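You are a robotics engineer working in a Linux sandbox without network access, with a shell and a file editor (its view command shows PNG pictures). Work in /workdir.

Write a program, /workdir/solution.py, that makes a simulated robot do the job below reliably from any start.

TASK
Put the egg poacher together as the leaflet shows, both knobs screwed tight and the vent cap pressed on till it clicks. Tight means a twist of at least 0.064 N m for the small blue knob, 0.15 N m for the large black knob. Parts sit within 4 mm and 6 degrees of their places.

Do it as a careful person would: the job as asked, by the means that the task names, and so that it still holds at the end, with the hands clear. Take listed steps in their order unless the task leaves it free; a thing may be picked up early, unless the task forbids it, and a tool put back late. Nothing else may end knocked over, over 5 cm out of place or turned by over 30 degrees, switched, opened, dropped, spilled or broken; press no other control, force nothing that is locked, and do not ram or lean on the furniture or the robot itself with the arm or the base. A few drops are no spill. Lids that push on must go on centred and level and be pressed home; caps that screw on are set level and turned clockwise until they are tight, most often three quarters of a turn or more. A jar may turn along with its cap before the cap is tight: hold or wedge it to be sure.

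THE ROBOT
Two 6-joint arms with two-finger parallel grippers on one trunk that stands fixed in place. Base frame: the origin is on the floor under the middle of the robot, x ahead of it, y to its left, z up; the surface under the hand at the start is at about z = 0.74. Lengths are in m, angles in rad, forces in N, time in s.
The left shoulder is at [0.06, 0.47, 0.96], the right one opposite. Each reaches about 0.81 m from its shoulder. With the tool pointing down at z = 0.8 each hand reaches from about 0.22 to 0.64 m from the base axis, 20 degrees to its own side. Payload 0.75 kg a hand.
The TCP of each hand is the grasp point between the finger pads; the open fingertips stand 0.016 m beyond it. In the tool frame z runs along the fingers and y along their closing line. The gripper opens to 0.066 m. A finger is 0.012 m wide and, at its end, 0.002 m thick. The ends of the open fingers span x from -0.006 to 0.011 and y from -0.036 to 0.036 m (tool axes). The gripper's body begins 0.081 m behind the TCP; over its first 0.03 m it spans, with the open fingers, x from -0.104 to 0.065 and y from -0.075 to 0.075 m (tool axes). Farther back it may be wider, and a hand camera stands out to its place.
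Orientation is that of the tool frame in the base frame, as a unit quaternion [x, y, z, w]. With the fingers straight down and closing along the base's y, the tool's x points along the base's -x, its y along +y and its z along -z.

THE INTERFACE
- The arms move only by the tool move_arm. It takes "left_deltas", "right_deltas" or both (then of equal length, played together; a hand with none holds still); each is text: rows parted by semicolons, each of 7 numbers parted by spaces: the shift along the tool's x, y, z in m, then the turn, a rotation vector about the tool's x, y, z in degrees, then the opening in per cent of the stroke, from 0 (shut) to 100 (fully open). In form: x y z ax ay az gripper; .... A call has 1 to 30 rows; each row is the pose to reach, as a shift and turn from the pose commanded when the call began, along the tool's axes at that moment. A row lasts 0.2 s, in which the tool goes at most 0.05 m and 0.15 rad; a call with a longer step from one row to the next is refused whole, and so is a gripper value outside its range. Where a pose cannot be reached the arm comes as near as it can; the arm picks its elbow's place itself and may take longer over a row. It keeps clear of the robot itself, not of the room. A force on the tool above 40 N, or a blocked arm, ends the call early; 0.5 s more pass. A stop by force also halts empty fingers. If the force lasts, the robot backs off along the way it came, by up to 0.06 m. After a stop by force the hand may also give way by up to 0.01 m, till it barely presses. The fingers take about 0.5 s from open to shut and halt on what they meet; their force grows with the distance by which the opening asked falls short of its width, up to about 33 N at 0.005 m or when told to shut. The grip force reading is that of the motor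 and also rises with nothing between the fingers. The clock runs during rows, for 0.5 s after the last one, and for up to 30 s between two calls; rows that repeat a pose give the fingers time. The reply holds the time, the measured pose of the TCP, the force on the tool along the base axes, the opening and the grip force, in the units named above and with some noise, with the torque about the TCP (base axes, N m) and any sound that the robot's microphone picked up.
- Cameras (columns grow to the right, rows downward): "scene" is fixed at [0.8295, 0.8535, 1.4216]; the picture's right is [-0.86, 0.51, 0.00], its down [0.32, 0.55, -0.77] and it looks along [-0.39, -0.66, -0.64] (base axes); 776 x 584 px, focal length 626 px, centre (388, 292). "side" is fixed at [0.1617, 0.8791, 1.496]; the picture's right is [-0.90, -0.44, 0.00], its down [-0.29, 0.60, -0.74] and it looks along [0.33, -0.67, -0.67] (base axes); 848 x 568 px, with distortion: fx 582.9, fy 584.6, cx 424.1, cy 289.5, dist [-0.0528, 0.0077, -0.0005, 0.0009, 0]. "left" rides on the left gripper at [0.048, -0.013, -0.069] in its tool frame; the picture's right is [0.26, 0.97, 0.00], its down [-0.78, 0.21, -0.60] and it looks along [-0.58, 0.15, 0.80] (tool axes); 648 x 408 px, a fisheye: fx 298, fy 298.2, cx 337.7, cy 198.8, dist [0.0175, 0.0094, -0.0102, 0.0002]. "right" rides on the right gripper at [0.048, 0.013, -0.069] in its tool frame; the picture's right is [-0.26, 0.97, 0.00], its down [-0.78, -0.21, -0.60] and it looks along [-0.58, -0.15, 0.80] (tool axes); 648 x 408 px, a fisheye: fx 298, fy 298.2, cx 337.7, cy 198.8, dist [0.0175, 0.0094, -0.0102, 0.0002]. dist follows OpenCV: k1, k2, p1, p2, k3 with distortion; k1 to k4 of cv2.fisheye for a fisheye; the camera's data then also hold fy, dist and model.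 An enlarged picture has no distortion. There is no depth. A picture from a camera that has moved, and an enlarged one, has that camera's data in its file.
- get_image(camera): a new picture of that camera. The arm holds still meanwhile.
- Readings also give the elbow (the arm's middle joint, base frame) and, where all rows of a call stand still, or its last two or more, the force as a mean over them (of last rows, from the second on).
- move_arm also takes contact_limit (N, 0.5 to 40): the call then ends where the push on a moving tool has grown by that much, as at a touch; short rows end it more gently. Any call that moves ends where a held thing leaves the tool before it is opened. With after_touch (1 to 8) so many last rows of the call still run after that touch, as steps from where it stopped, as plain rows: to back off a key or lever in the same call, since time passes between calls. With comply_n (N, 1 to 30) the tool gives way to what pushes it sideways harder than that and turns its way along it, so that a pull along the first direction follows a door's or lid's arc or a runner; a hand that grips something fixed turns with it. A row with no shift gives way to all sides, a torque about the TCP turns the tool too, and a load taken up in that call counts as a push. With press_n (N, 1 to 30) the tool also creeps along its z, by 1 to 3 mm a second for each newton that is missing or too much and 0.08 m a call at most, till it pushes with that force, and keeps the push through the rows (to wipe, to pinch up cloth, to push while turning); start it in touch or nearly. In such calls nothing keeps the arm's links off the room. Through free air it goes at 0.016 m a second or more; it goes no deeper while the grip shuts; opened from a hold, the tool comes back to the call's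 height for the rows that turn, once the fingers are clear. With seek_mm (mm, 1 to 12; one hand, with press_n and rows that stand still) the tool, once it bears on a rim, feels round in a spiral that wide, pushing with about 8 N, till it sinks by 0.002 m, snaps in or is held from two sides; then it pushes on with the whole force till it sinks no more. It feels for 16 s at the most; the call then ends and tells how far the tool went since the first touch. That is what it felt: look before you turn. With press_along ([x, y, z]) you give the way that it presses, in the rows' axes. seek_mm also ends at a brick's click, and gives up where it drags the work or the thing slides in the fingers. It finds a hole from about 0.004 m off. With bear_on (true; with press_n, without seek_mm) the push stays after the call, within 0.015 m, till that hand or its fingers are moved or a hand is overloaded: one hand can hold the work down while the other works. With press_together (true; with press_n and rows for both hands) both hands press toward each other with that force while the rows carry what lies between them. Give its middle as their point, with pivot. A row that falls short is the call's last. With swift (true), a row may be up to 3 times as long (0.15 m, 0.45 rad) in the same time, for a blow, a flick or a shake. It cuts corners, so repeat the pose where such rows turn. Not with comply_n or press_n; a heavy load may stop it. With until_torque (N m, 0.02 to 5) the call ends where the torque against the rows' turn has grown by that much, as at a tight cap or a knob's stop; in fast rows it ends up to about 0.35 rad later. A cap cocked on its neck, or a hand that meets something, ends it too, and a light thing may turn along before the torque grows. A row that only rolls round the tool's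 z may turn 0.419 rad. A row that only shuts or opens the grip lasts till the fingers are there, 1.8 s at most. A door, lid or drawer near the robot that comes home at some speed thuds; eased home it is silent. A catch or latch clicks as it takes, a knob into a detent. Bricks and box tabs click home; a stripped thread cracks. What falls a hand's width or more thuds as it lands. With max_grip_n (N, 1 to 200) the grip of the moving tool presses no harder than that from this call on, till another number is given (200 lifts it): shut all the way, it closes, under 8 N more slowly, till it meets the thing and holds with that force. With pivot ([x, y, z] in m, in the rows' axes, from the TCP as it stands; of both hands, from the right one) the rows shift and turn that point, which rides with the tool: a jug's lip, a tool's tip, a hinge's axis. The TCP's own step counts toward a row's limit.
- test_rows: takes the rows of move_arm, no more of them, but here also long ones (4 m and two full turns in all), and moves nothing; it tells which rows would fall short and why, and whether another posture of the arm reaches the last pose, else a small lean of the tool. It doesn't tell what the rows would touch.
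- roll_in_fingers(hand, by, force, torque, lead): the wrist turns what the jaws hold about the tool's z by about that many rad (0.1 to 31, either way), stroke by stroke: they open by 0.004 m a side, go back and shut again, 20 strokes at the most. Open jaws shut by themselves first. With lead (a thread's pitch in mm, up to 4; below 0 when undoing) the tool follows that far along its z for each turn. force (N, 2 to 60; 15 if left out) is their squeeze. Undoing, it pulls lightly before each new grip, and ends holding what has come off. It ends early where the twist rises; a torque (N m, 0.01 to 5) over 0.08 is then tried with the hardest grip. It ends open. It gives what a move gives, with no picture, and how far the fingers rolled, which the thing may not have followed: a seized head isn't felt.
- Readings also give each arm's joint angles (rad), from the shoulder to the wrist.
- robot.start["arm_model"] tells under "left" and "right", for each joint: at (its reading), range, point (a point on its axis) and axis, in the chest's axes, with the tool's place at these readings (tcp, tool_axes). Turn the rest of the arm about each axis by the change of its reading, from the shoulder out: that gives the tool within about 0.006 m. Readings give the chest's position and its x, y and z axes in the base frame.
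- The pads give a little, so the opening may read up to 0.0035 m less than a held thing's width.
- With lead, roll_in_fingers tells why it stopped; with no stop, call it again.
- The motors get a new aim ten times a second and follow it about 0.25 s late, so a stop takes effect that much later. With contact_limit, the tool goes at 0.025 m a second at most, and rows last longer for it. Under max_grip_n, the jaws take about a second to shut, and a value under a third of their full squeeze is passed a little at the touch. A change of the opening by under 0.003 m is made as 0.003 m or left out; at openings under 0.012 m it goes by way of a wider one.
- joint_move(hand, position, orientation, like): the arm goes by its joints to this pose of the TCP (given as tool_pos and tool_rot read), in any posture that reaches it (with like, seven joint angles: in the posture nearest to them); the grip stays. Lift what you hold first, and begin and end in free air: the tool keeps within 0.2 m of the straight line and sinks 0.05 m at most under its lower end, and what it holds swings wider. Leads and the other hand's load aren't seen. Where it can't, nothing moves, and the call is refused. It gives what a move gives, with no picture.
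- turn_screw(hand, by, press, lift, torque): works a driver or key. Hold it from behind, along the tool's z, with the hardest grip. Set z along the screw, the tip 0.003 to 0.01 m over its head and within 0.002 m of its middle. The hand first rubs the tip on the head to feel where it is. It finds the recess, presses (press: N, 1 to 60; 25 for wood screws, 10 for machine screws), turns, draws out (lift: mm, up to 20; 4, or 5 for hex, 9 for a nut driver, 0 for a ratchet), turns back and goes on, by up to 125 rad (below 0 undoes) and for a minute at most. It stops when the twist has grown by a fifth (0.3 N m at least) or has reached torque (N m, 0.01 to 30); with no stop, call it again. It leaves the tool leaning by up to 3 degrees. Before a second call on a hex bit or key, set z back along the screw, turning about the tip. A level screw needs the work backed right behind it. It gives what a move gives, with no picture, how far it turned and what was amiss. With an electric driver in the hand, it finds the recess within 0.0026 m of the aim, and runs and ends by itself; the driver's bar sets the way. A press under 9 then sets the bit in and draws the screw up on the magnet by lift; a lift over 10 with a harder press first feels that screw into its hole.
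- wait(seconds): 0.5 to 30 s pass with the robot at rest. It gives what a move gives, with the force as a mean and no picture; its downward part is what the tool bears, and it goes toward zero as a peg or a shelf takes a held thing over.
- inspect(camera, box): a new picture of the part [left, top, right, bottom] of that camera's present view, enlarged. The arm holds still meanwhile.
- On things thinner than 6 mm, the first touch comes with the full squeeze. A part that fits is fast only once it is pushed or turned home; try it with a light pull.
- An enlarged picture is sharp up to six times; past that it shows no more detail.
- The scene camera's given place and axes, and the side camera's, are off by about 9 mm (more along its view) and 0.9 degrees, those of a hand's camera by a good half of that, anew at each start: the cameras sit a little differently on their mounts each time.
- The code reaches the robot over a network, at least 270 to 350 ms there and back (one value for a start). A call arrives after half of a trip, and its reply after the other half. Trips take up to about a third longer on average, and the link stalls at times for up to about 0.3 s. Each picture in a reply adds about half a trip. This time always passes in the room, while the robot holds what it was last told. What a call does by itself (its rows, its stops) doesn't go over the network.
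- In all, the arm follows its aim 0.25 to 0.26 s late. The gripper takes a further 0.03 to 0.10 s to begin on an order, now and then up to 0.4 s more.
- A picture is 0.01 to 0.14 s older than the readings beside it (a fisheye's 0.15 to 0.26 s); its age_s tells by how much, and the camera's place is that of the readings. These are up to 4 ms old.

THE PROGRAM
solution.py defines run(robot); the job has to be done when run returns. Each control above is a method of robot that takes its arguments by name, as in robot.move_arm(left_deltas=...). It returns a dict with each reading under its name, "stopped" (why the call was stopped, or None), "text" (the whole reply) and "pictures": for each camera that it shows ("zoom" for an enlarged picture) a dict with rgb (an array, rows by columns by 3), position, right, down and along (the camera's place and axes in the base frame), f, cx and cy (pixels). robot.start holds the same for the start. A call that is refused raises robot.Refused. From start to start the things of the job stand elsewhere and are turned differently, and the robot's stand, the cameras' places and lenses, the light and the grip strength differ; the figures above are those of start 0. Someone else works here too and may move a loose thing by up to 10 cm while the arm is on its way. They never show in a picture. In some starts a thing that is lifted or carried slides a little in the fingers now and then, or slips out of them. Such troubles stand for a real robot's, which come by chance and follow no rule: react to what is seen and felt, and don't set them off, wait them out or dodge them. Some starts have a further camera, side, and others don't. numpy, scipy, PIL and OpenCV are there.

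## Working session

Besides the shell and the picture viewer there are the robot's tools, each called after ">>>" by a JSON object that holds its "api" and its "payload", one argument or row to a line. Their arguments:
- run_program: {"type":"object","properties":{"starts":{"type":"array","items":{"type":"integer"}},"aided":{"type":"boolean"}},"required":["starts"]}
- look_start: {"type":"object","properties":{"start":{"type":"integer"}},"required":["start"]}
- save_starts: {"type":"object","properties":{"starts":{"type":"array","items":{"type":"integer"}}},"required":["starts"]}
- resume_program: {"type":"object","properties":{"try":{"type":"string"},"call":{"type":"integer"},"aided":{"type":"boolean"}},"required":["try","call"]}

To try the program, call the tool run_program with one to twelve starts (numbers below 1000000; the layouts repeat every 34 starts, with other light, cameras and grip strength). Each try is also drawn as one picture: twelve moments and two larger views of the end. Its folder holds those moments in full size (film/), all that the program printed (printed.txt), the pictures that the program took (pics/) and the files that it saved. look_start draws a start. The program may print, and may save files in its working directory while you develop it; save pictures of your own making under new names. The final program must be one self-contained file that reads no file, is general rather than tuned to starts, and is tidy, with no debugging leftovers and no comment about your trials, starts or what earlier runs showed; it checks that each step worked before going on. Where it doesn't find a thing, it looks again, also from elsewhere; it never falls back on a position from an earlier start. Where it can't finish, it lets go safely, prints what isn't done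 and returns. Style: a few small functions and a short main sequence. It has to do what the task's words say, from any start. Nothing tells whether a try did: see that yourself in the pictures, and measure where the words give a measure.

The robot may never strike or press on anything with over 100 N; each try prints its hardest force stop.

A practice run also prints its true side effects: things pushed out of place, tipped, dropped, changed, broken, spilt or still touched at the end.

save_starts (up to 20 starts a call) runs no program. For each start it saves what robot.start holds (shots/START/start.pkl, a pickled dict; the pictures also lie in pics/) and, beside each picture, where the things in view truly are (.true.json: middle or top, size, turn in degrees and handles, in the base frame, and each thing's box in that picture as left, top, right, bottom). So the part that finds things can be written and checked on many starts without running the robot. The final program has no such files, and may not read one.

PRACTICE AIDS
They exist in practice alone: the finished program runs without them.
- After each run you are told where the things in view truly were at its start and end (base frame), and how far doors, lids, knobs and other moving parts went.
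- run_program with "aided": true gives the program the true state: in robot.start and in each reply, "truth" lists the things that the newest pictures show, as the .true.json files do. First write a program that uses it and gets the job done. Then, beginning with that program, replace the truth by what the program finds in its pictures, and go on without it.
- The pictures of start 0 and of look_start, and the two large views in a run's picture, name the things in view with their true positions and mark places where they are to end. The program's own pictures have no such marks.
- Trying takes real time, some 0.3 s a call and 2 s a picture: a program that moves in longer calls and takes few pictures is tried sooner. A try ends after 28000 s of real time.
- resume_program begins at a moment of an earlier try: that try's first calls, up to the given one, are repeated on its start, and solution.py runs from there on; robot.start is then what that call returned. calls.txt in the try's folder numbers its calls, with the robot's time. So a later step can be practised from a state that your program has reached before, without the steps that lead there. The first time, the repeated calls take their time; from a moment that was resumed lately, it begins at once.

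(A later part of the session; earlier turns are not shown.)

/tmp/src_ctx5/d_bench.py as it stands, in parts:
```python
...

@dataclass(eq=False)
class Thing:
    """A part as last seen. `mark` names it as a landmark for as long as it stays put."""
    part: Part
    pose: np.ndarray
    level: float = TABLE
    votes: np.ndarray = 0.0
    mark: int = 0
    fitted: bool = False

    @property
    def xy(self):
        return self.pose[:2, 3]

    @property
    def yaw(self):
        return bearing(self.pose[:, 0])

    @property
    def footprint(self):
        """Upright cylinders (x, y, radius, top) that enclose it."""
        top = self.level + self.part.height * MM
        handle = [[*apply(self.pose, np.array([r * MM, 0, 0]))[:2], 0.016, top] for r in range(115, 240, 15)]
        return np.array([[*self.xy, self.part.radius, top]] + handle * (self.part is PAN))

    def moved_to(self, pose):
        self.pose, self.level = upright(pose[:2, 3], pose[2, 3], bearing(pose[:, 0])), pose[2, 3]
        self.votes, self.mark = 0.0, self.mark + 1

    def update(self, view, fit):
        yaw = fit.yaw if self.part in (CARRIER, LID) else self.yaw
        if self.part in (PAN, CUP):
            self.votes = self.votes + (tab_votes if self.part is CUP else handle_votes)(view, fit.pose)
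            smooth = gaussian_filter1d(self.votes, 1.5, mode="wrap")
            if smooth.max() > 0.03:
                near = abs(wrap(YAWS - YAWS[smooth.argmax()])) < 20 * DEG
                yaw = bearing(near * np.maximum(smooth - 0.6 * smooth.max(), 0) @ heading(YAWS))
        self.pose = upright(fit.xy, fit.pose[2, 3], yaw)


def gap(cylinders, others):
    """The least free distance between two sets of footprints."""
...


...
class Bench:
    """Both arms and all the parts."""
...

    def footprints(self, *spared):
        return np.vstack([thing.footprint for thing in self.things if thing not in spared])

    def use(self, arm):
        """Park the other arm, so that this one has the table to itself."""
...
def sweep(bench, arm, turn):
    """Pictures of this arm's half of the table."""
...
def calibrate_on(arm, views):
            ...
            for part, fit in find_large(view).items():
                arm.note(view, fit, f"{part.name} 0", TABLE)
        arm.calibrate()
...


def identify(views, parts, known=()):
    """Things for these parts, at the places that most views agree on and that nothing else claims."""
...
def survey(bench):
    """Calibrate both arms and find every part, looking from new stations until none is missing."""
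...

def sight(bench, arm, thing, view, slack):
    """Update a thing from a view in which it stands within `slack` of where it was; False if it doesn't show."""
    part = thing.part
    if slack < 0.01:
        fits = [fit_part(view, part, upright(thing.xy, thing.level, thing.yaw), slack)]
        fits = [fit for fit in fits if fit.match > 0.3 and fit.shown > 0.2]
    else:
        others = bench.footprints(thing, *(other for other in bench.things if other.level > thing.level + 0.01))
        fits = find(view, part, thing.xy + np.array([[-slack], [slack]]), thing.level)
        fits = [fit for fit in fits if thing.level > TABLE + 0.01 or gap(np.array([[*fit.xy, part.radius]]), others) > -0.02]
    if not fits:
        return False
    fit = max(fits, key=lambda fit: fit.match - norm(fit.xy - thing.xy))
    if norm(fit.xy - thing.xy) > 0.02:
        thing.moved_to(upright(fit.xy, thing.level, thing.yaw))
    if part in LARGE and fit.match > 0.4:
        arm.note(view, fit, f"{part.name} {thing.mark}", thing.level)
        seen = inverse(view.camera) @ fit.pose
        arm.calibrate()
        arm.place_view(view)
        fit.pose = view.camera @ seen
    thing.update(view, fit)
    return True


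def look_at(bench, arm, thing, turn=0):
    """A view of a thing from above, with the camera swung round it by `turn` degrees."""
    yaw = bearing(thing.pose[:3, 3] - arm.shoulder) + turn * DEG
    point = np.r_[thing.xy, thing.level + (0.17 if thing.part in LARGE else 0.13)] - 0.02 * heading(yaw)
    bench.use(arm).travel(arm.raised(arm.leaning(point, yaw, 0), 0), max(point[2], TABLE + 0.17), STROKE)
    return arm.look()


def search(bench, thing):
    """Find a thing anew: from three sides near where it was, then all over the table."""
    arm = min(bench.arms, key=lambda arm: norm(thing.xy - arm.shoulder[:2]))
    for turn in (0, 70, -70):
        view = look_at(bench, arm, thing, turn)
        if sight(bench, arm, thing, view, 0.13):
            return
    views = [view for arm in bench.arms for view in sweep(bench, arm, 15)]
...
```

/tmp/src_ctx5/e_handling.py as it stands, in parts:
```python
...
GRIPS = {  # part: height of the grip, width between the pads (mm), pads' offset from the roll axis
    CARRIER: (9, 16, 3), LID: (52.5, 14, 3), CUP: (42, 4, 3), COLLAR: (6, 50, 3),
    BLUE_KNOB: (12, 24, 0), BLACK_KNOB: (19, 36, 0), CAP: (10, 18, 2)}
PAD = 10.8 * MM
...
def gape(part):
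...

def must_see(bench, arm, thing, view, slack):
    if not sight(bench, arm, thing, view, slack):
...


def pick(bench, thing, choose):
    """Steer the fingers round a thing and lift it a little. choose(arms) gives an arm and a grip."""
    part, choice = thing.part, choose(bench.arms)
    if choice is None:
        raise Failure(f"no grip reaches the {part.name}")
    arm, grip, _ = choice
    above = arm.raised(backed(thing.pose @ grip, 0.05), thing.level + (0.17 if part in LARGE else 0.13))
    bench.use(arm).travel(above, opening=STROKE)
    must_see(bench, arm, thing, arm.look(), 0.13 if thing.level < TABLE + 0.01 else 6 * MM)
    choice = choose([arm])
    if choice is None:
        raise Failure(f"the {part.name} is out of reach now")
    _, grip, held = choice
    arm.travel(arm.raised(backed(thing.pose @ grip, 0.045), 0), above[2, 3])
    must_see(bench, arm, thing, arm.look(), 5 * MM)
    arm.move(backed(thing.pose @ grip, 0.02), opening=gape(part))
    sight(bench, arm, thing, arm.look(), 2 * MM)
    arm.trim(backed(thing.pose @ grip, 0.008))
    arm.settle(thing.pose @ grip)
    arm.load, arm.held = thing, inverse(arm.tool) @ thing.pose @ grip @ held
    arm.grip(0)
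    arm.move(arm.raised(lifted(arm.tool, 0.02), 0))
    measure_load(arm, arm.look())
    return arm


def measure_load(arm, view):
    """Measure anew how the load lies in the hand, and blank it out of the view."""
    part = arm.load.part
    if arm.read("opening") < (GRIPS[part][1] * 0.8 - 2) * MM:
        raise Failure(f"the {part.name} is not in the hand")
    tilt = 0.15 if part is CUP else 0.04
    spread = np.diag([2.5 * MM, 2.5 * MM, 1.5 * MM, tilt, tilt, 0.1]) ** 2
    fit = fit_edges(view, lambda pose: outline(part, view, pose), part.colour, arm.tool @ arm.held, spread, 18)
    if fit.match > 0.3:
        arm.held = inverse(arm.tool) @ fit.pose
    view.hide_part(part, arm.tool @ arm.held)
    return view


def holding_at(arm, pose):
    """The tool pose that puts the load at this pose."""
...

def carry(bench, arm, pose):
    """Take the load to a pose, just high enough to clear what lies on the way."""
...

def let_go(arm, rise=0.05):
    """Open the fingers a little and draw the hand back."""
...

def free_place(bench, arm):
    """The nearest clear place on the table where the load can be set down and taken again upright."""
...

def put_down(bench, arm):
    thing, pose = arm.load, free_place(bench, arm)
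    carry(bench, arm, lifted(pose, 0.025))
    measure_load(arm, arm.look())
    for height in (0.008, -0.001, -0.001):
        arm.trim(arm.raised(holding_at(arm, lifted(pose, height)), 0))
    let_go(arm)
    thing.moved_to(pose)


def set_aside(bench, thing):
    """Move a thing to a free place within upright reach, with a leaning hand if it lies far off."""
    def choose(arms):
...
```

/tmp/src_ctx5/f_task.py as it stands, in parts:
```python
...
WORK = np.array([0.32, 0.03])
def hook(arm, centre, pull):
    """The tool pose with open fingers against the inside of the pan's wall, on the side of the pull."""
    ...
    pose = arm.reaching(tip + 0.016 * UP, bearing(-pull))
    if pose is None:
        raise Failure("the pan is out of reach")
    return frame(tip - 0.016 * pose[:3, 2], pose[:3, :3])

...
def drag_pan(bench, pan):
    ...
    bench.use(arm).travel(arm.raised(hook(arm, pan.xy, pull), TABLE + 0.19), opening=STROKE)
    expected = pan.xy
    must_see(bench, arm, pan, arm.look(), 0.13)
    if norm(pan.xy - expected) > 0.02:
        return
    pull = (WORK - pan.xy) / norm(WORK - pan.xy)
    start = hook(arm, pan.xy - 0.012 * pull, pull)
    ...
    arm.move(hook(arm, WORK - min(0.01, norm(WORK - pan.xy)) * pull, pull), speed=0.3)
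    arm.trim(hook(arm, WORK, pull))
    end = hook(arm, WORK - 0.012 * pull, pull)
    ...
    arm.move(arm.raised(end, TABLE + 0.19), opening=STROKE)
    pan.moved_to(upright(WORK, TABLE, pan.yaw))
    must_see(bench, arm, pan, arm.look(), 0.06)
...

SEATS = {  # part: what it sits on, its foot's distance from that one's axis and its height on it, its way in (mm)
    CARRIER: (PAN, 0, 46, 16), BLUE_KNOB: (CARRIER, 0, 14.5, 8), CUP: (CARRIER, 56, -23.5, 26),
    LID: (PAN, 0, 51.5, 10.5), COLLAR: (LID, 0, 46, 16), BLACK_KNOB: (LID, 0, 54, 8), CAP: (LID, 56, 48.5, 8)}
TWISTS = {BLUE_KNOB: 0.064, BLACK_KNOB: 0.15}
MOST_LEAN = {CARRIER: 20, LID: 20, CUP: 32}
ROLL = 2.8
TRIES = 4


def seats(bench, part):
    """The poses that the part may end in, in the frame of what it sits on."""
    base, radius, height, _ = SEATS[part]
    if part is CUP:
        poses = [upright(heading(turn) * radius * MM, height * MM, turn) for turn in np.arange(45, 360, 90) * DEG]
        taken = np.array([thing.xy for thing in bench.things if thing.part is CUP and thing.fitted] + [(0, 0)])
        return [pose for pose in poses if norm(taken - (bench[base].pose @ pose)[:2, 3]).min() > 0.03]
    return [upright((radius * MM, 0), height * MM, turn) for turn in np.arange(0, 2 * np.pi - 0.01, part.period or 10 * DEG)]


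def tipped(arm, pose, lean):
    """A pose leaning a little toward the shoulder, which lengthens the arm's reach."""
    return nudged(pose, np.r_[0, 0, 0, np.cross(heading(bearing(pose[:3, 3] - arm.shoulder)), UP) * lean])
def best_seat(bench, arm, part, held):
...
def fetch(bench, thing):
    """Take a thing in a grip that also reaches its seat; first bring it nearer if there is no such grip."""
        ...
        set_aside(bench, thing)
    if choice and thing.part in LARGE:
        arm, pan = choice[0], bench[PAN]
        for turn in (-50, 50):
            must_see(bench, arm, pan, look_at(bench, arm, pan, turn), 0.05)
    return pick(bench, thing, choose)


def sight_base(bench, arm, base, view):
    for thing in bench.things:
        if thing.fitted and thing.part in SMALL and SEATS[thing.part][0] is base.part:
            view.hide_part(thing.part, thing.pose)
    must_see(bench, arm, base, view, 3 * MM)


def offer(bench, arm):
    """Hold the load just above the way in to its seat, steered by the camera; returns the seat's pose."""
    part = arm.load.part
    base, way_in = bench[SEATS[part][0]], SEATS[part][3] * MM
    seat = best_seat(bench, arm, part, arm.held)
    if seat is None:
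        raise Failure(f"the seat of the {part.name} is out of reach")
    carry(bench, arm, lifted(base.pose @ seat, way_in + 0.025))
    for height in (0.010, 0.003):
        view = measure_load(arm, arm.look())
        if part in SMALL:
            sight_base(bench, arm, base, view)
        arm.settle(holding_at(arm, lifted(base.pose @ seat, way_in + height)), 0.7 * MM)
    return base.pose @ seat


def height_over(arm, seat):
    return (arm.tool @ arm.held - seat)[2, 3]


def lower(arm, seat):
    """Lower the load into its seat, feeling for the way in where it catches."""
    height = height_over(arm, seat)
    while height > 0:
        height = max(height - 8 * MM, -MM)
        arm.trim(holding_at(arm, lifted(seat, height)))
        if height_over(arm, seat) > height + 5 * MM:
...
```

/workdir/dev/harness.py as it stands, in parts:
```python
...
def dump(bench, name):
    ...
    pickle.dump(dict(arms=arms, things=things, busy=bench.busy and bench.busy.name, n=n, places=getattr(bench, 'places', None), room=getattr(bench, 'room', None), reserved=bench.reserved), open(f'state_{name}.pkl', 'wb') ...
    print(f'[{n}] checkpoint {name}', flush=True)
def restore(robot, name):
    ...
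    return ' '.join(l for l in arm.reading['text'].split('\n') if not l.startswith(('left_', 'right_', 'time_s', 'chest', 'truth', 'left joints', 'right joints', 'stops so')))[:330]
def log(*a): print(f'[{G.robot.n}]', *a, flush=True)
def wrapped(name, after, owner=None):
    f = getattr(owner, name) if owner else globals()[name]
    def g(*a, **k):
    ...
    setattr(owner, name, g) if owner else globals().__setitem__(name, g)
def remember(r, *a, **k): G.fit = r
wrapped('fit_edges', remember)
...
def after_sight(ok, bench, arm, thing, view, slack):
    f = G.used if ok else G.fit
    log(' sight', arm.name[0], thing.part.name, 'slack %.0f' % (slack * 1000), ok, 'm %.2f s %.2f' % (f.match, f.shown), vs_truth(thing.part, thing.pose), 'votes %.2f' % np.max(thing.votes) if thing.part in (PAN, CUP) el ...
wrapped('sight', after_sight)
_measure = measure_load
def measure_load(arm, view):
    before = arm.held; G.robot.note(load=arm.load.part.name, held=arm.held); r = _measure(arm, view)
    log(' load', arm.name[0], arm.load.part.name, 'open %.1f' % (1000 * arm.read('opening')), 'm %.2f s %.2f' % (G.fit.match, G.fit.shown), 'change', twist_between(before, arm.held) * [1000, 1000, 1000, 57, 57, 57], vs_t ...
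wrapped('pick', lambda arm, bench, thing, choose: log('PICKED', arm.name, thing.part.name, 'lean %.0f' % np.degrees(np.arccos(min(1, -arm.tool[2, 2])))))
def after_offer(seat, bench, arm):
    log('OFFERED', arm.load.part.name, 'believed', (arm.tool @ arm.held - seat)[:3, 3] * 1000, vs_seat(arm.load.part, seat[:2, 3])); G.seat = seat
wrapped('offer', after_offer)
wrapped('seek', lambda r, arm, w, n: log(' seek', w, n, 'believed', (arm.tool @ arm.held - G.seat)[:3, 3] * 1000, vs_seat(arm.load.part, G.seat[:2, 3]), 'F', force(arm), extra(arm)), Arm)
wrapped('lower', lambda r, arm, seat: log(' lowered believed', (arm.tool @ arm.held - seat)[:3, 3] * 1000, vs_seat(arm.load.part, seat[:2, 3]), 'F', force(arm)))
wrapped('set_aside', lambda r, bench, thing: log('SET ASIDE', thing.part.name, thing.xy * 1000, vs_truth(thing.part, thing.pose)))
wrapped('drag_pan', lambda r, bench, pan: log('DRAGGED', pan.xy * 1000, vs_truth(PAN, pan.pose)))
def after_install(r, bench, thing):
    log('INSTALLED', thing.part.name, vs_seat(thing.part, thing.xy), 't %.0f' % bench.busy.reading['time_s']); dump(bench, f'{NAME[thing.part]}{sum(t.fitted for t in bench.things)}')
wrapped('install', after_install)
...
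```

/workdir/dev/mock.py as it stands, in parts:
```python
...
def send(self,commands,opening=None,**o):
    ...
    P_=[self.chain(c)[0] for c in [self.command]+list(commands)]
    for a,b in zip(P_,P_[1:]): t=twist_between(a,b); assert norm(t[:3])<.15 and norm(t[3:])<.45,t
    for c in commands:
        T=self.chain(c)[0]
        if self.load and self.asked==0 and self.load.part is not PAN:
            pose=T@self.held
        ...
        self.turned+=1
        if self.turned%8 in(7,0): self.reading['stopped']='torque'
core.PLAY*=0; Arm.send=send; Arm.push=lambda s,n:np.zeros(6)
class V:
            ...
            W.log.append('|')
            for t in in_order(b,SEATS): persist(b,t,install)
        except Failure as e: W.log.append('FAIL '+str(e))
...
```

```bash
cd /workdir; python3 - <<'EOF'
def sub(path, old, new, count=1):
    s=open(path).read(); assert old in s, (path, old[:60]); open(path,'w').write(s.replace(old,new,count))
def between(path, start, end, new):
    s=open(path).read(); i=s.index(start); j=s.index(end,i) if end else len(s); open(path,'w').write(s[:i]+new+s[j:])
D,E='src/d_bench.py','src/e_handling.py'
between(D,'@dataclass(eq=False)','def gap(','''@dataclass(eq=False)
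class Thing:
    """A part as last seen. `moves` counts its moves, for it is a landmark only while it stays put."""
    part: Part
    pose: np.ndarray
    level: float = TABLE
    votes: np.ndarray = 0.0
    moves: int = 0
    fitted: bool = False

    @property
    def xy(self):
        return self.pose[:2, 3]

    @property
    def yaw(self):
        return bearing(self.pose[:, 0])

    @property
    def landmark(self):
        return self.part.name, self.moves

    @property
    def footprint(self):
        """Upright cylinders (x, y, radius, top) that enclose it."""
        top = self.level + self.part.height * MM
        handle = [[*apply(self.pose, np.array([r * MM, 0, 0]))[:2], 0.016, top] for r in range(115, 240, 15)]
        return np.array([[*self.xy, self.part.radius, top]] + handle * (self.part is PAN))

    def moved_to(self, xy, level, yaw):
        """Expect it at a new place, and turned about like this."""
        self.pose, self.level, self.moves = upright(xy, level, yaw), level, self.moves + 1
        self.votes = 0.02 * np.cos(YAWS - yaw) ** 15 - 0.25 * (abs(wrap(YAWS - yaw)) > 30 * DEG)

    def vote(self, view):
        """Let a view have its say on which way the thing is turned."""
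        if self.part.period:
            nearness = min(1, 0.25 / norm(self.pose[:3, 3] - view.camera[:3, 3]))
            self.votes = self.votes + yaw_votes(view, self.part, self.pose[:3, 3]) * nearness ** 2
            if self.votes.max() > 0.06:
                self.pose = upright(self.xy, self.pose[2, 3], elected(self.votes))

    def update(self, view, fit):
        self.pose = upright(fit.xy, fit.pose[2, 3], self.yaw)
        self.vote(view)
        if self.part is CARRIER and abs(wrap(fit.yaw - self.yaw, CARRIER.period)) < 3 * DEG:
            self.pose = upright(fit.xy, fit.pose[2, 3], fit.yaw)


''')
sub(D,'''    def footprints(self''','''    @property
    def stack(self):
        return [thing for thing in self.things if thing.fitted]

    def footprints(self''')
sub(D,'arm.note(view, fit, f"{part.name} 0", TABLE)','arm.note(view, fit, (part.name, 0), TABLE)')
between(D,'def sight(',None,'''def sight(bench, arm, thing, view, slack):
    """Update a thing from a view in which it stands within `slack` of where it was; False if it doesn't show."""
    part = thing.part
    if slack < 0.01:
        fits = [fit_part(view, part, upright(thing.xy, thing.level, thing.yaw), slack)]
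        fits = [fit for fit in fits if fit.match > 0.2 and fit.shown > 0.15]
    else:
        alike = [other.xy for other in bench.things
                 if other is not thing and other.part.colour is part.colour and not (other.fitted and thing.fitted)]
        fits = find(view, part, thing.xy + np.array([[-slack], [slack]]), thing.level, bare=not thing.fitted)
        fits = [fit for fit in fits if all(norm(fit.xy - xy) > max(part.radius, 0.025) for xy in alike)]
    if not fits:
        return False
    fit = max(fits, key=lambda fit: fit.match - norm(fit.xy - thing.xy))
    if norm(fit.xy - thing.xy) > 0.02:
        thing.moved_to(fit.xy, thing.level, thing.yaw)
    if part in LARGE and fit.match > 0.4:
        seen = inverse(view.camera) @ fit.pose
        arm.note(view, fit, thing.landmark, thing.level)
        arm.calibrate()
        arm.place_view(view)
        fit.pose = view.camera @ seen
    thing.update(view, fit)
    return True


def must_see(bench, arm, thing, view, slack):
    yaw = thing.yaw
    if not sight(bench, arm, thing, view, slack) or abs(wrap(thing.yaw - yaw, thing.part.period or 1e-9)) > 25 * DEG:
        raise Failure(f"the {thing.part.name} is not as it was")


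def shift_stack(bench, shift, spared=None):
    for thing in bench.stack:
        if thing is not spared:
            thing.pose = frame(thing.pose[:3, 3] + np.r_[shift, 0], thing.pose[:3, :3])


def sight_stack(bench, arm, view, slack):
    """Update all that is fitted from the pan's rim, or from the lid's once that covers it; False if it doesn't show."""
    top = bench[LID] if bench[LID].fitted else bench[PAN]
    before = top.xy
    seen = sight(bench, arm, top, view, slack)
    shift_stack(bench, top.xy - before, spared=top)
    return seen


def inspect_stack(bench, arm, turn=0):
    """Find the pan anew from above, looking along its handle or swung round by `turn` degrees."""
    pan = bench[PAN]
    yaw = pan.yaw + turn * DEG
    point = np.r_[pan.xy, TABLE + 0.23] - 0.05 * heading(yaw)
    bench.use(arm).travel(arm.raised(arm.reaching(point, yaw), 0), TABLE + 0.21, STROKE)
    view = arm.look()
    if not (sight_stack(bench, arm, view, 6 * MM) or sight_stack(bench, arm, view, 0.13)):
        raise Failure("the pan is not where it was")
    if bench[LID].fitted:
        pan.vote(view)
    return view


def look_at(bench, arm, thing, turn):
    """A view of a thing from above, with the camera swung round it by `turn` degrees."""
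    yaw = bearing(thing.pose[:3, 3] - arm.shoulder) + turn * DEG
    point = np.r_[thing.xy, thing.level + (0.17 if thing.part in LARGE else 0.13)] - 0.02 * heading(yaw)
    bench.use(arm).travel(arm.raised(arm.leaning(point, yaw, 0), 0), max(point[2], TABLE + 0.17), STROKE)
    return arm.look()


def search(bench, thing):
    """Find a loose thing anew: from three sides near where it was, then all over the table."""
    arm = min(bench.arms, key=lambda arm: norm(thing.xy - arm.shoulder[:2]))
    if sum(sight(bench, arm, thing, look_at(bench, arm, thing, turn), 0.13) for turn in (0, 70, -70)):
        return
    views = [view for arm in bench.arms for view in sweep(bench, arm, 15)]
    found = identify(views, [thing.part], [other for other in bench.things if other is not thing])
    if not found:
        raise Failure(f"the {thing.part.name} is nowhere in sight")
    thing.moved_to(found[0].xy, TABLE, found[0].yaw)


''')

between(E,'def must_see(','def holding_at(','''def pick(bench, thing, choose):
    """Steer the fingers round a thing and lift it a little. choose(arms) gives an arm and a grip."""
    part, choice = thing.part, choose(bench.arms)
    if choice is None:
        raise Failure(f"no grip reaches the {part.name}")
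    arm, grip, _ = choice
    above = arm.raised(backed(thing.pose @ grip, 0.05), thing.level + (0.17 if part in LARGE else 0.13))
    bench.use(arm).travel(above, opening=STROKE)
    must_see(bench, arm, thing, arm.look(), 0.03 if thing.level < TABLE + 0.01 else 6 * MM)
    choice = choose([arm])
    if choice is None:
        raise Failure(f"the {part.name} is out of reach now")
    _, grip, held = choice
    arm.travel(arm.raised(backed(thing.pose @ grip, 0.045), 0), above[2, 3])
    must_see(bench, arm, thing, arm.look(), 5 * MM)
    arm.move(backed(thing.pose @ grip, 0.02), opening=gape(part))
    sight(bench, arm, thing, arm.look(), 2 * MM)
    arm.trim(backed(thing.pose @ grip, 0.008))
    arm.settle(thing.pose @ grip)
    arm.load, arm.held = thing, inverse(arm.tool) @ thing.pose @ grip @ held
    arm.held[1, 3] = held[1, 3]
    close_on(arm, part)
    clear = arm.raised(lifted(arm.tool, 0.02), 0)
    for _ in range(3):
        if arm.tool[2, 3] < clear[2, 3] - 8 * MM:
            arm.move(clear)
    measure_load(arm, arm.look())
    return arm


def check_grip(arm, part):
    if arm.read("opening") < (GRIPS[part][1] * 0.8 - 2) * MM:
        raise Failure(f"the {part.name} is not in the hand")


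def close_on(arm, part):
    arm.grip(0)
    check_grip(arm, part)


def measure_load(arm, view):
    """Measure anew how the load lies in the hand, allowing for a slide, and blank it out of the view."""
    part, guess = arm.load.part, arm.tool @ arm.held
    check_grip(arm, part)
    pads = apply(arm.tool, PAD * UP)
    to_part = shift_matrix(guess[:3, 3] - pads) @ np.kron(np.eye(2), arm.tool[:3, :3])
    sizes = [2.5 * MM, 0.8 * MM, 2.5 * MM] + ([0.01, 0.01, 0.03] if part is LID else [0.03, 0.12, 0.05])
    spread = to_part @ np.diag(sizes) ** 2 @ to_part.T
    fits = [fit_edges(view, lambda pose: outline(part, view, pose), guess, spread * k * k, 18 * k) for k in (1, 2, 3)]
    fit = max(zip(fits, (1, 0.85, 0.75)), key=lambda pair: pair[0].match * pair[1])[0]
    if fit.match > 0.3 and part is not LID:
        arm.held = inverse(arm.tool) @ fit.pose
    view.hide_part(part, arm.tool @ arm.held)
    return view


''')
between(E,'def let_go(','def free_place(','''def height_over(arm, pose):
    return (arm.tool @ arm.held - pose)[2, 3]


def descend(arm, pose):
    """Lower the load in short steps until it is at this pose or rests on something."""
    height = height_over(arm, pose)
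    while height > -MM and height_over(arm, pose) < height + 3.5 * MM:
        height = max(height - 5 * MM, -1.5 * MM)
        arm.trim(holding_at(arm, lifted(pose, height)), free=False)


def open_from(arm, part):
    """Take the strain out of the arm, so that it doesn't spring, and open the fingers."""
    arm.bear(0)
    arm.grip(min(STROKE, arm.read("opening") + (11 if part is CUP else 26) * MM))


def withdraw(arm):
    arm.move(arm.raised(backed(arm.tool, 0.025), 0), arm.raised(backed(arm.tool, 0.05), 0))


def let_go(arm, level):
    """Leave the load where it rests."""
    pose = arm.tool @ arm.held
    arm.load.moved_to(pose[:2, 3], level, bearing(pose[:, 0]))
    open_from(arm, arm.load.part)
    arm.load = None
    withdraw(arm)


''')
between(E,'def put_down(','def set_aside(','''def put_down(bench, arm):
    pose = free_place(bench, arm)
    carry(bench, arm, lifted(pose, 0.025))
    measure_load(arm, arm.look())
    arm.settle(arm.raised(holding_at(arm, lifted(pose, 0.008)), 0), 3 * MM)
    descend(arm, upright((arm.tool @ arm.held)[:2, 3], pose[2, 3], bearing(pose[:, 0])))
    let_go(arm, pose[2, 3])


''')
s=open(E).read().rstrip()+'\n\n\n'; open(E,'w').write(s)
F='src/f_task.py'
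sub(F,'''    if pose is None:
        raise Failure("the pan is out of reach")
''','')
sub(F,'''    expected = pan.xy
    must_see(bench, arm, pan, arm.look(), 0.13)
    if norm(pan.xy - expected) > 0.02:
        return
''','''    must_see(bench, arm, pan, arm.look(), 0.03)
''')
sub(F,'pan.moved_to(upright(WORK, TABLE, pan.yaw))','pan.moved_to(WORK, TABLE, pan.yaw)')
sub(F,'arm.trim(hook(arm, WORK, pull))','arm.trim(hook(arm, WORK, pull), free=False)')
between(F,'SEATS = {','def seats(','''SEATS = {  # part: what it sits on, its foot's distance from that one's axis and its height on it, its way in (mm)
    CARRIER: (PAN, 0, 46, 16), BLUE_KNOB: (CARRIER, 0, 14.5, 8), CUP: (CARRIER, 56, -23.5, 26),
    LID: (PAN, 0, 56, 6), COLLAR: (LID, 0, 46, 16), BLACK_KNOB: (LID, 0, 54, 8), CAP: (LID, 56, 48.5, 8)}
TWISTS = {BLUE_KNOB: 0.064, BLACK_KNOB: 0.15}
MOST_LEAN = {CARRIER: 20, LID: 20, CUP: 32}
TRIES = 5


''')
between(F,'def seats(','def tipped(','''def seats(bench, part):
    """The poses that the part may end in, in the frame of what it sits on."""
    base, radius, height, _ = SEATS[part]
    if part is CUP:
        poses = [upright(heading(turn) * radius * MM, height * MM, turn) for turn in np.arange(45, 360, 90) * DEG]
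        taken = np.array([thing.xy for thing in bench.stack])
        return [pose for pose in poses if norm(taken - (bench[base].pose @ pose)[:2, 3]).min() > 0.03]
    lead = 2 * DEG  # for its knob may take it along a little
    return [upright((radius * MM, 0), height * MM, turn + lead) for turn in np.arange(0, 6.28, part.period or 10 * DEG)]


''')
between(F,'    if choice and thing.part in LARGE:',None,'''    if choice and thing.part in LARGE:
        for turn in (90, 0):
            inspect_stack(bench, choice[0], turn)
    elif choice and choice[0] is not bench.busy:
        inspect_stack(bench, choice[0])
    return pick(bench, thing, choose)


def sight_base(bench, arm, part, view):
    """Update what a part sits on, and with it all that is fitted; False if none of it shows."""
    base = bench[SEATS[part][0]]
    for thing in bench.stack:
        if thing.part in SMALL and SEATS[thing.part][0] is base.part:
            view.hide_part(thing.part, thing.pose)
    seen = sight_stack(bench, arm, view, 3 * MM)
    if base.part is CARRIER:
        base.vote(view)
        seen |= sight(bench, arm, base, view, 2 * MM)
    return seen


def offer(bench, arm):
    """Hold the load just above the way in to its seat, steered by the camera; returns the seat's pose."""
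    part = arm.load.part
    base, way_in = bench[SEATS[part][0]], SEATS[part][3] * MM
    seat = best_seat(bench, arm, part, arm.held)
    if seat is None:
        raise Failure(f"the seat of the {part.name} is out of reach")
    seen = part in LARGE and base.landmark in arm.landmarks
    if seen:
        shift_stack(bench, arm.landmarks[base.landmark] - base.xy)
    carry(bench, arm, lifted(base.pose @ seat, way_in + 0.025))
    for height in (0.008, 0.003):
        view = measure_load(arm, arm.look())
        seen |= part in SMALL and sight_base(bench, arm, part, view)
        arm.settle(holding_at(arm, lifted(base.pose @ seat, way_in + height)), 0.7 * MM)
    if not seen:
        raise Failure(f"the {base.part.name} doesn't show")
    return base.pose @ seat


def sink(arm, newtons):
    """Bear down until the hand sinks no more."""
    for _ in range(5):
        before = arm.tool[2, 3]
        arm.bear(newtons)
        if arm.tool[2, 3] > before - 1.5 * MM:
            return


def lower(arm, seat):
    """Lower the load into its seat, feeling round for the way in where it catches or might."""
    descend(arm, seat)
    sure = arm.load.part in (CARRIER, CUP, COLLAR)
    for width in (4 * MM, 6 * MM, 8 * MM, 0):
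        if sure and height_over(arm, seat) < 3 * MM:
            return
        if width:
            sink(arm, 4)
            arm.stir(width)
            sink(arm, 4)
        sure = True
    raise Failure(f"the {arm.load.part.name} doesn't go in")


def start_thread(arm, seat):
    """Set a knob on its stud and give it a first turn."""
    lower(arm, lifted(seat, 6.5 * MM))
    arm.bear(10)
    arm.glide(arm.clockwise * (ROLL - arm.q @ arm.clockwise), 30, until_torque=0.1)


def press_on(arm, seat):
    """Set the cap on its stub and press ever harder until it clicks."""
    lower(arm, lifted(seat, 4 * MM))
    for newtons in range(10, 61, 5):
        arm.bear(newtons)
        if "click" in arm.reading["text"]:
            return
    raise Failure("the vent cap doesn't click")


def check_seated(bench, arm, thing):
    """Look from above whether a thing sits in its place."""
    part = thing.part
    arm.move(arm.raised(arm.tool, max(thing.level + 0.11, TABLE + 0.2)), opening=STROKE)
    view = arm.look()
    must_see(bench, arm, thing, view, 3 * MM)
    if not sight_base(bench, arm, part, view):
        raise Failure(f"the place of the {part.name} doesn't show")
    base = bench[SEATS[part][0]]
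    if min(norm((base.pose @ seat)[:2, 3] - thing.xy) for seat in seats(bench, part)) > 4.5 * MM:
        raise Failure(f"the {part.name} doesn't sit in its place")


def stirred_up(bench):
    for thing in bench.stack:
        thing.moved_to(thing.xy, thing.level, thing.yaw)


def install(bench, thing):
    arm = fetch(bench, thing)
    seat = offer(bench, arm)
    (start_thread if thing.part in TWISTS else press_on if thing.part is CAP else lower)(arm, seat)
    flats = bearing(arm.tool[:, 0])
    let_go(arm, seat[2, 3])
    stirred_up(bench)
    if thing.part in TWISTS:
        thing.moved_to(thing.xy, thing.level, flats)
    else:
        check_seated(bench, arm, thing)
    thing.fitted = True


# ---------------------------------------------------------------- the knobs

def knob_grip(arm, knob):
    """The upright tool pose on a knob's flats with the most room to turn clockwise; None if there is none."""
    height = knob.level + (GRIPS[knob.part][0] + 1) * MM + PAD
    tools = [upright(knob.xy, height, knob.yaw + turn) @ frame(0, DOWN) for turn in np.arange(0, 360, 90) * DEG]
    tools = [tool for tool in tools if arm.solve_all([tool]) is not None]
    return min(tools, key=lambda tool: arm.solve(tool) @ arm.clockwise, default=None)


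def approach_knob(bench, knob):
    """Bring an open hand over a knob on its stud."""
    arm = next((arm for arm in (bench.busy, *bench.arms) if knob_grip(arm, knob) is not None), None)
    if arm is None:
        raise Failure(f"the {knob.part.name} is out of reach")
    if arm is not bench.busy:
        inspect_stack(bench, arm)
    arm.travel(arm.raised(lifted(knob_grip(arm, knob), 0.045), 0), opening=STROKE)
    view = arm.look()
    must_see(bench, arm, knob, view, 4 * MM)
    return arm


def turn_knob(arm, knob, angle, newtons, **options):
    """Take a knob, turn it clockwise while bearing on it, and open again; True if nothing stopped it."""
    tool = knob_grip(arm, knob)
    if tool is None:
        raise Failure(f"the {knob.part.name} is out of reach")
    arm.move(tool)
    arm.settle(tool, 1.5 * MM)
    close_on(arm, knob.part)
    arm.bear(newtons)
    free = arm.glide(arm.clockwise * min(angle, ROLL - arm.q @ arm.clockwise), 30, **options)
    open_from(arm, knob.part)
    knob.moved_to(arm.tool[:2, 3], knob.level, bearing(arm.tool[:, 0]))
    return free


def screw_tight(bench, knob):
    """Run a knob down and tighten it, bearing on it so that the work doesn't turn along."""
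    arm = approach_knob(bench, knob)
    for _ in range(16):
        running = turn_knob(arm, knob, 6, 12, until_torque=0.07)
        if not running and not turn_knob(arm, knob, 1.2, 20, until_torque=TWISTS[knob.part] + 0.17):
            withdraw(arm)
            stirred_up(bench)
            return
    raise Failure(f"the {knob.part.name} doesn't get tight")


def square_up(bench, knob):
    """Where a knob has taken its part along, turn that on by the tight knob until it lines up with the handle."""
    base = bench[SEATS[knob.part][0]]
    for _ in range(6):
        base.votes = 0.0
        for turn in (30, -30):
            sight_base(bench, bench.busy, knob.part, inspect_stack(bench, bench.busy, turn))
        error = wrap(base.yaw - bench[PAN].yaw, base.part.period)
        if abs(error) < 3.5 * DEG:
            return
        arm = approach_knob(bench, knob)
        before = knob.yaw
        turn_knob(arm, knob, error % base.part.period, 0)
        base.moved_to(base.xy, base.level, base.yaw + knob.yaw - before)
        withdraw(arm)
        stirred_up(bench)
    raise Failure(f"the {base.part.name} doesn't line up with the handle")


# ---------------------------------------------------------------- the job

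def free_hand(bench):
    """Set down what the busy hand still holds and raise the open hand."""
    arm = bench.busy
    if arm.load and arm.read("opening") > 1.5 * MM:
        put_down(bench, arm)
    elif arm.asked == 0:
        open_from(arm, CUP if arm.load else BLACK_KNOB)
    arm.load = None
    arm.move(arm.raised(arm.tool, TABLE + 0.2))


def persist(bench, thing, step):
    """Try a step on a thing several times; after a failure free the hand and find the thing anew."""
    for attempt in range(TRIES):
        try:
            if attempt:
                free_hand(bench)
                inspect_stack(bench, bench.busy) if thing.fitted else search(bench, thing)
            return step(bench, thing)
        except Failure as trouble:
            print(f"Trying again, as {trouble}.")
    raise Failure(f"the {thing.part.name} could not be handled")


def in_order(bench, parts):
    return [thing for part in parts
            for thing in sorted(bench.things, key=lambda thing: norm(thing.xy - bench.left.shoulder[:2])) if thing.part is part]


def assemble(bench, thing):
    persist(bench, thing, install)
    if thing.part in TWISTS:
        persist(bench, thing, screw_tight)
        persist(bench, thing, square_up)
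''')
EOF
cat > src/g_run.py <<'EOF'


def run(robot):
    bench = Bench(robot)
    try:
        survey(bench)
        persist(bench, bench[PAN], bring_pan)
        for thing in in_order(bench, SEATS):
            assemble(bench, thing)
        print("The egg poacher is put together.")
    except Failure as trouble:
        missing = [thing.part.name for thing in bench.things if not thing.fitted]
        print(f"Not done, as {trouble}. Not fitted: {', '.join(missing) or 'nothing'}.")
    try:
        free_hand(bench)
        bench.use(None)
    except Failure as trouble:
        print(f"The hand is not clear, as {trouble}.")
EOF
grep -n "ROLL" src/*.py; bash dev/build.sh; python3 -c "
import sys; sys.path.insert(0,'dev'); import core"
```

```text
src/c_arm.py:4:ROLL = 2.85
src/c_arm.py:90:            if joints[-1] is None or abs(joints[-1][5]) > ROLL:
src/f_task.py:92:                        tool[:3, 0] @ -base[:3, 0] if part is CAP else abs(roll + ROLL) if part in TWISTS else abs(roll))
src/f_task.py:178:    arm.glide(arm.clockwise * (ROLL - arm.q @ arm.clockwise), 30, until_torque=0.1)
src/f_task.py:255:    free = arm.glide(arm.clockwise * min(angle, ROLL - arm.q @ arm.clockwise), 30, **options)
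```

```bash
cd /workdir; python3 - <<'EOF'
def sub(path, old, new, count=1):
    s=open(path).read(); assert old in s, (path, old[:60]); open(path,'w').write(s.replace(old,new,count))
def between(path, start, end, new):
    s=open(path).read(); i=s.index(start); j=s.index(end,i) if end else len(s); open(path,'w').write(s[:i]+new+s[j:])
E,F='src/e_handling.py','src/f_task.py'
between(E,'def open_from(','def withdraw(','''def release(arm):
    """Take the strain out of the arm, so that it doesn't spring, and open: a little from a cup, wide from the rest."""
    width = arm.read("opening")
    arm.bear(0)
    arm.grip(min(STROKE, width + (11 if width < 8 * MM else 26) * MM))


''')
sub(E,'open_from(arm, arm.load.part)','release(arm)')
sub(F,'open_from(arm, CUP if arm.load else BLACK_KNOB)','release(arm)')
sub(F,'''    seen = part in LARGE and base.landmark in arm.landmarks
    if seen:
        shift_stack(bench, arm.landmarks[base.landmark] - base.xy)
''','''    seen = part in LARGE
    if seen:
        shift_stack(bench, arm.landmarks.get(base.landmark, base.xy) - base.xy)
''')
sub(F,'''    must_see(bench, arm, knob, view, 4 * MM)
    return arm
''','''    must_see(bench, arm, knob, view, 4 * MM)
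    if sight_base(bench, arm, knob.part, view):
        knob.moved_to(bench[SEATS[knob.part][0]].xy, knob.level, knob.yaw)
    return arm
''')
sub(F,'def turn_knob(arm, knob, angle, newtons, **options):','def turn_knob(bench, knob, angle, newtons, **options):')
sub(F,'''    tool = knob_grip(arm, knob)
    if tool is None:''','''    arm = bench.busy
    tool = knob_grip(arm, knob)
    if tool is None:''')
sub(F,'''    open_from(arm, knob.part)
    knob.moved_to(arm.tool[:2, 3], knob.level, bearing(arm.tool[:, 0]))
''','''    release(arm)
    shift_stack(bench, arm.tool[:2, 3] - knob.xy)
    knob.moved_to(knob.xy, knob.level, bearing(arm.tool[:, 0]))
''')
sub(F,'turn_knob(arm, knob','turn_knob(bench, knob',9)

H='dev/harness.py'
sub(H,"def log(*a): print(f'[{G.robot.n}]', *a, flush=True)","""def log(*a):
    with open('log.txt', 'a') as f: print(f'[{G.robot.n}]', *a, file=f)
    if str(a[0]).startswith(('TROUBLE', 'GAVE', 'DONE', 'CRASH')): print(f'[{G.robot.n}]', *a, flush=True)""")
sub(H,"    print(f'[{n}] checkpoint {name}', flush=True)","    log('checkpoint', name)")
sub(H,"'votes %.2f' % np.max(thing.votes) if thing.part in (PAN, CUP) else ''","'votes %.2f' % np.max(thing.votes) if thing.part.period else ''")
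between(H,'_measure = measure_load',"wrapped('pick'","""_measure = measure_load
def measure_load(arm, view):
    before = arm.held; G.robot.note(load=arm.load.part.name, held=arm.held); G.fits = []; r = _measure(arm, view)
    f = G.fits[0]
    log(' load', arm.name[0], arm.load.part.name, 'open %.1f' % (1000 * arm.read('opening')), 'm', '/'.join('%.2f' % f.match for f in G.fits), 's %.2f' % f.shown, 'change', twist_between(before, inverse(arm.tool) @ f.pose if arm.load.part is LID else arm.held) * [1000, 1000, 1000, 57, 57, 57], vs_truth(arm.load.part, arm.tool @ arm.held)); return r
""")
sub(H,"def remember(r, *a, **k): G.fit = r","G.fits = []\ndef remember(r, *a, **k): G.fit = r; G.fits = G.fits[-5:] + [r]")
between(H,"wrapped('seek'","wrapped('set_aside'","""def state(arm):
    part = arm.load.part
    if G.seat is None or G.part is not part: return vs_truth(part, arm.tool @ arm.held)
    return f"bel {(arm.tool @ arm.held - G.seat)[:3, 3] * 1000} {vs_seat(part, G.seat[:2, 3])} F {force(arm).round()} op {1000 * arm.read('opening'):.1f}"
G.seat = None
wrapped('stir', lambda r, arm, w: log('  stir', w, state(arm)), Arm)
wrapped('bear', lambda r, arm, n: arm.load and log('  bear', n, state(arm)), Arm)
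wrapped('descend', lambda r, arm, seat: log('  descended', state(arm)))
wrapped('release', lambda r, arm: arm.load and log('  released', state(arm)))
""")
sub(H,"vs_seat(arm.load.part, seat[:2, 3])); G.seat = seat","vs_seat(arm.load.part, seat[:2, 3])); G.seat = seat; G.part = arm.load.part")
sub(H,"'t %.0f' % bench.busy.reading['time_s']); dump(","'t %.0f' % bench.busy.reading['time_s']); G.seat = None; dump(")
s=open(H).read()
s+='''def angles(arm, knob):
    k, b, p = (true_of(x, knob.xy) for x in (knob.part, SEATS[knob.part][0], PAN))
    return 'q6 %.0f lag %.0f Tz %.2f Fz %.0f op %.1f knob %.0f base %.0f pan %.0f z %.1f hand %s' % (np.degrees(arm.q @ arm.clockwise), 1000 * (arm.command - arm.q) @ arm.clockwise, arm.read('ft_torque')[2], force(arm)[2], 1000 * arm.read('opening'), k[1], b[1], p[1], k[0][2] - b[0][2] - SEATS[knob.part][2], (arm.tool[:3, 3] - TABLE * UP) * 1000 - k[0]) + (f' TILT {b[2]}' if b[2] > 1 else '')
def after_glide(r, arm, change, rows, **o):
    if rows == 30:
        knob = arm.load or min((t for t in G.bench.things if t.part in TWISTS), key=lambda t: norm(t.pose[:3, 3] - arm.tool[:3, 3]))
        log('  turned %.0f' % np.degrees(change @ arm.clockwise), o, 'free' if r else 'STOP', angles(arm, knob))
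wrapped('glide', after_glide, Arm)
def whole(bench):
    return ' ; '.join(f"{NAME[t.part]} {vs_seat(t.part, t.xy)[14:]}" for t in bench.stack if t.part is not PAN) + f" ; pan {true_of(PAN, WORK)[0][:2]}"
def after_square(r, bench, knob):
    base = bench[SEATS[knob.part][0]]; log('SQUARED believed %.1f' % np.degrees(wrap(base.yaw - bench[PAN].yaw, base.part.period)), whole(bench)); dump(bench, 'squared_' + NAME[knob.part])
wrapped('square_up', after_square)
wrapped('screw_tight', lambda r, bench, knob: (log('TIGHT', angles(bench.busy, knob)), dump(bench, 'tight_' + NAME[knob.part])))
'''
open(H,'w').write(s)
EOF
cat > dev/x8.py <<'EOF'
TRIES = 3
def main(robot):
    G.layout = which(robot); log('layout', G.layout)
    G.bench = bench = Bench(robot)
    survey(bench); dump(bench, 'survey')
    for t in bench.things: log('  ', t.part.name, vs_truth(t.part, t.pose))
    persist(bench, bench[PAN], bring_pan); dump(bench, 'dragged')
    parts = (CARRIER, BLUE_KNOB, CUP) if G.layout in (1, 5, 16, 23, 27) else (LID, COLLAR, BLACK_KNOB, CAP)
    for thing in in_order(bench, parts):
        try: assemble(bench, thing)
        except Failure as e:
            log('GAVE UP', e)
            if thing.part in LARGE: return
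            free_hand(bench)
    log('DONE', whole(bench))
def run(robot): guarded(robot, main)
EOF
python3 - <<'EOF'
p='/workdir/dev/mock.py'; s=open(p).read()
s=s.replace("core.PLAY*=0; Arm.send=send; Arm.push=lambda s,n:np.zeros(6)","Arm.play=lambda s,q:np.zeros(6); Arm.send=send; Arm.bear=lambda s,n:s.send([s.command]*2); Thing.vote=lambda *a:None; core.close_on=lambda a,p:a.grip(0)")
s=s.replace("if self.turned%8 in(7,0)","if self.turned%10 in(9,0)")
s=s.replace("for t in in_order(b,SEATS): persist(b,t,install)","for t in in_order(b,SEATS): assemble(b,t)")
s=s.replace("        if self.load and self.asked==0 and","        if self.load and (o.get('swift') or 0): W.log.append('SWIFT')\n        if self.load and self.asked==0 and")
s=s.replace("    for a,b in zip(P_,P_[1:]): t=twist_between(a,b); assert norm(t[:3])<.15 and norm(t[3:])<.45,t","    for a,b in zip(P_,P_[1:]):\n        t=twist_between(a,b); assert norm(t[:3])<.15 and norm(t[3:])<.45,t\n        if self.load and self.load.part not in TWISTS and (norm(t[:3])>.048 or norm(t[3:])>.145): W.log.append('SWIFT%.3f/%.2f'%(norm(t[:3]),norm(t[3:])))")
open(p,'w').write(s)
EOF
bash dev/build.sh dev/harness.py dev/x8.py; bash dev/mockall.sh 0 210
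```

```text
0 | >l:cup(8/0) r:cap(36)7cm r:cap(12)8cm | 817s 90 cpu 9 clear 26 carrier vs cup
1 l:blue(0)4cm | >l:cup(8/1) l:rim(12)13cm SWIFT0.024/0.15 SWIFT0.025/0.16 SWIFT0.025/0.16 SWIFT0.026/0.17 SWIFT0.027/0.17 SWIFT0.027/0.17 SWIFT0.027/0.17 SWIFT0.027/0.17 SWIFT0.027/0.17 SWIFT0.026/0.17 SWIFT0.
2 l:blue(0)15cm l:carrier(0)3cm | >l:cup(28/12) r:cap(32)12cm | 845s 95 cpu 9 clear 37 carrier vs cup
3 l:blue(0)11cm | >l:cup(20/10) r:cap(12)8cm | 813s 90 cpu 8 clear 30 carrier vs cup
4 l:blue(0)15cm l:carrier(0)4cm | >l:cup(8/6) >l:cup(16/2) | 818s 90 cpu 8 clear 46 carrier vs blue knob
5 l:carrier(0)6cm | l:rim(12)13cm >l:cup(28/19) r:cap(20)10cm | 843s 95 cpu 9 clear 22 carrier vs cup
6 l:blue(0)20cm | SWIFT0.014/0.15 SWIFT0.014/0.15 SWIFT0.015/0.15 SWIFT0.015/0.16 SWIFT0.015/0.16 SWIFT0.015/0.16 SWIFT0.015/0.16 SWIFT0.015/0.16 SWIFT0.015/0.15 SWIFT0.014/0.15 SWIFT0.014/0.15 >l:cup(8/5) | 79
7 l:carrier(0)3cm | >l:cup(32/11) | 794s 85 cpu 8 clear 23 carrier vs blue knob
8 l:blue(0)22cm | l:rim(12)7cm >l:cup(20/9) | 823s 90 cpu 8 clear 46 carrier vs blue knob
9 | >l:cup(8/0) >l:cup(32/13) r:black(4)7cm | 786s 85 cpu 8 clear 35 carrier vs cup
10 | l:blue(12)8cm r:rim(16)16cm >r:cup(0/0) >r:lid(12/12) | 804s 90 cpu 8 clear 48 carrier vs cup
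11 | SWIFT0.019/0.15 SWIFT0.019/0.15 SWIFT0.020/0.15 SWIFT0.020/0.16 SWIFT0.020/0.16 SWIFT0.020/0.16 SWIFT0.020/0.16 SWIFT0.020/0.16 SWIFT0.020/0.15 SWIFT0.020/0.15 SWIFT0.019/0.15 SWIFT0.019/0.15 >l:cup(20/11)
12 | >r:blue(0/0) >l:cup(20/10) r:cap(8)6cm | 810s 87 cpu 9 clear 40 collar vs black knob
13 | >r:blue(0/0) SWIFT0.017/0.15 SWIFT0.018/0.15 SWIFT0.018/0.15 SWIFT0.019/0.15 SWIFT0.019/0.16 SWIFT0.019/0.16 SWIFT0.019/0.16 SWIFT0.019/0.16 SWIFT0.019/0.16 SWIFT0.019/0.16 SWIFT0.018/0.15 SWIFT0.018/0.15 
14 l:carrier(0)9cm | l:blue(8)7cm SWIFT0.020/0.15 SWIFT0.020/0.15 SWIFT0.021/0.16 SWIFT0.021/0.16 SWIFT0.021/0.16 SWIFT0.021/0.16 SWIFT0.021/0.16 SWIFT0.021/0.15 SWIFT0.020/0.15 SWIFT0.020/0.15 >l:cup(8/1) | 81
15 r:collar(0)5cm l:carrier(0)6cm | l:blue(20)10cm >l:cup(16/5) r:collar(4)1cm | 877s 100 cpu 10 clear 19 carrier vs pan
16 l:blue(0)8cm | l:rim(40)19cm r:cap(28)13cm | 841s 95 cpu 9 clear 23 carrier vs cup
17 | l:blue(4)2cm SWIFT0.022/0.15 SWIFT0.022/0.15 SWIFT0.023/0.15 SWIFT0.023/0.16 SWIFT0.023/0.16 SWIFT0.023/0.16 SWIFT0.023/0.16 SWIFT0.023/0.16 SWIFT0.023/0.15 SWIFT0.022/0.15 SWIFT0.022/0.15 SWIFT0.021/0.15 
18 l:blue(0)10cm | >l:cup(16/8) | 806s 85 cpu 8 clear 25 carrier vs cup
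19 l:blue(0)13cm | l:rim(11)6cm | 815s 90 cpu 8 clear 26 collar vs black knob
20 | SWIFT0.014/0.15 SWIFT0.014/0.15 SWIFT0.014/0.15 SWIFT0.015/0.16 SWIFT0.015/0.16 SWIFT0.015/0.16 SWIFT0.015/0.16 SWIFT0.015/0.16 SWIFT0.015/0.16 SWIFT0.015/0.16 SWIFT0.014/0.15 SWIFT0.014/0.15 SWIFT0.014/0.
21 l:cup(0)8cm l:carrier(16)12cm | l:rim(24)18cm >r:cup(32/16) r:black(28)13cm | 875s 101 cpu 9 clear 21 carrier vs blue knob
22 | l:rim(36)20cm | 783s 85 cpu 8 clear 29 carrier vs cup
23 l:cup(0)25cm l:cup(0)7cm l:carrier(16)8cm | >l:carrier(4/3) >r:blue(0/0) >l:cup(16/15) r:black(20)11cm | 894s 102 cpu 10 clear 19 carrier vs cup
24 | l:rim(12)9cm >l:cup(24/12) | 794s 85 cpu 8 clear 29 carrier vs blue knob
25 l:blue(0)14cm l:carrier(0)3cm | l:cup(24)12cm >l:cup(8/3) | 836s 95 cpu 8 clear 42 cup vs cup
26 r:blue(0)3cm l:cup(0)11cm l:carrier(0)4cm | >r:blue(0/0) l:rim(12)13cm l:rim(40)19cm r:cap(12)8cm | 943s 112 cpu 12 clear 12 carrier vs cup
27 l:cup(0)18cm l:carrier(0)4cm | >r:blue(0/0) SWIFT0.012/0.15 SWIFT0.012/0.15 l:cup(32)21cm r:black(36)9cm r:black(8)8cm r:cap(12)8cm | 933s 112 cpu 11 clear 36 carrier vs cup
28 l:blue(0)22cm | | 800s 85 cpu 8 clear 46 carrier vs blue knob
29 l:carrier(0)6cm | >r:blue(0/0) l:rim(12)10cm >l:cup(8/1) l:cup(28)18cm | 859s 97 cpu 9 clear 48 carrier vs blue knob
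30 r:blue(0)7cm l:carrier(0)7cm | >r:blue(0/0) >l:cup(8/2) l:rim(36)21cm r:black(4)5cm r:cap(20)11cm | 908s 107 cpu 10 clear 46 cup vs cup
31 l:blue(0)9cm | >l:cup(20/3) l:rim(36)21cm r:black(4)5cm | 837s 95 cpu 9 clear 40 carrier vs cup
32 r:lid(0)11cm | SWIFT0.017/0.15 SWIFT0.018/0.15 SWIFT0.018/0.16 SWIFT0.018/0.16 SWIFT0.019/0.16 SWIFT0.019/0.16 SWIFT0.019/0.16 SWIFT0.019/0.16 SWIFT0.019/0.16 SWIFT0.018/0.16 SWIFT0.018/0.16 SWIFT0.018/0.15 
33 | SWIFT0.018/0.15 SWIFT0.018/0.15 SWIFT0.018/0.15 SWIFT0.018/0.15 SWIFT0.018/0.15 SWIFT0.018/0.15 SWIFT0.018/0.15 SWIFT0.018/0.15 SWIFT0.018/0.15 >l:cup(20/10) | 764s 80 cpu 8 clear 32 carrier vs cup
```

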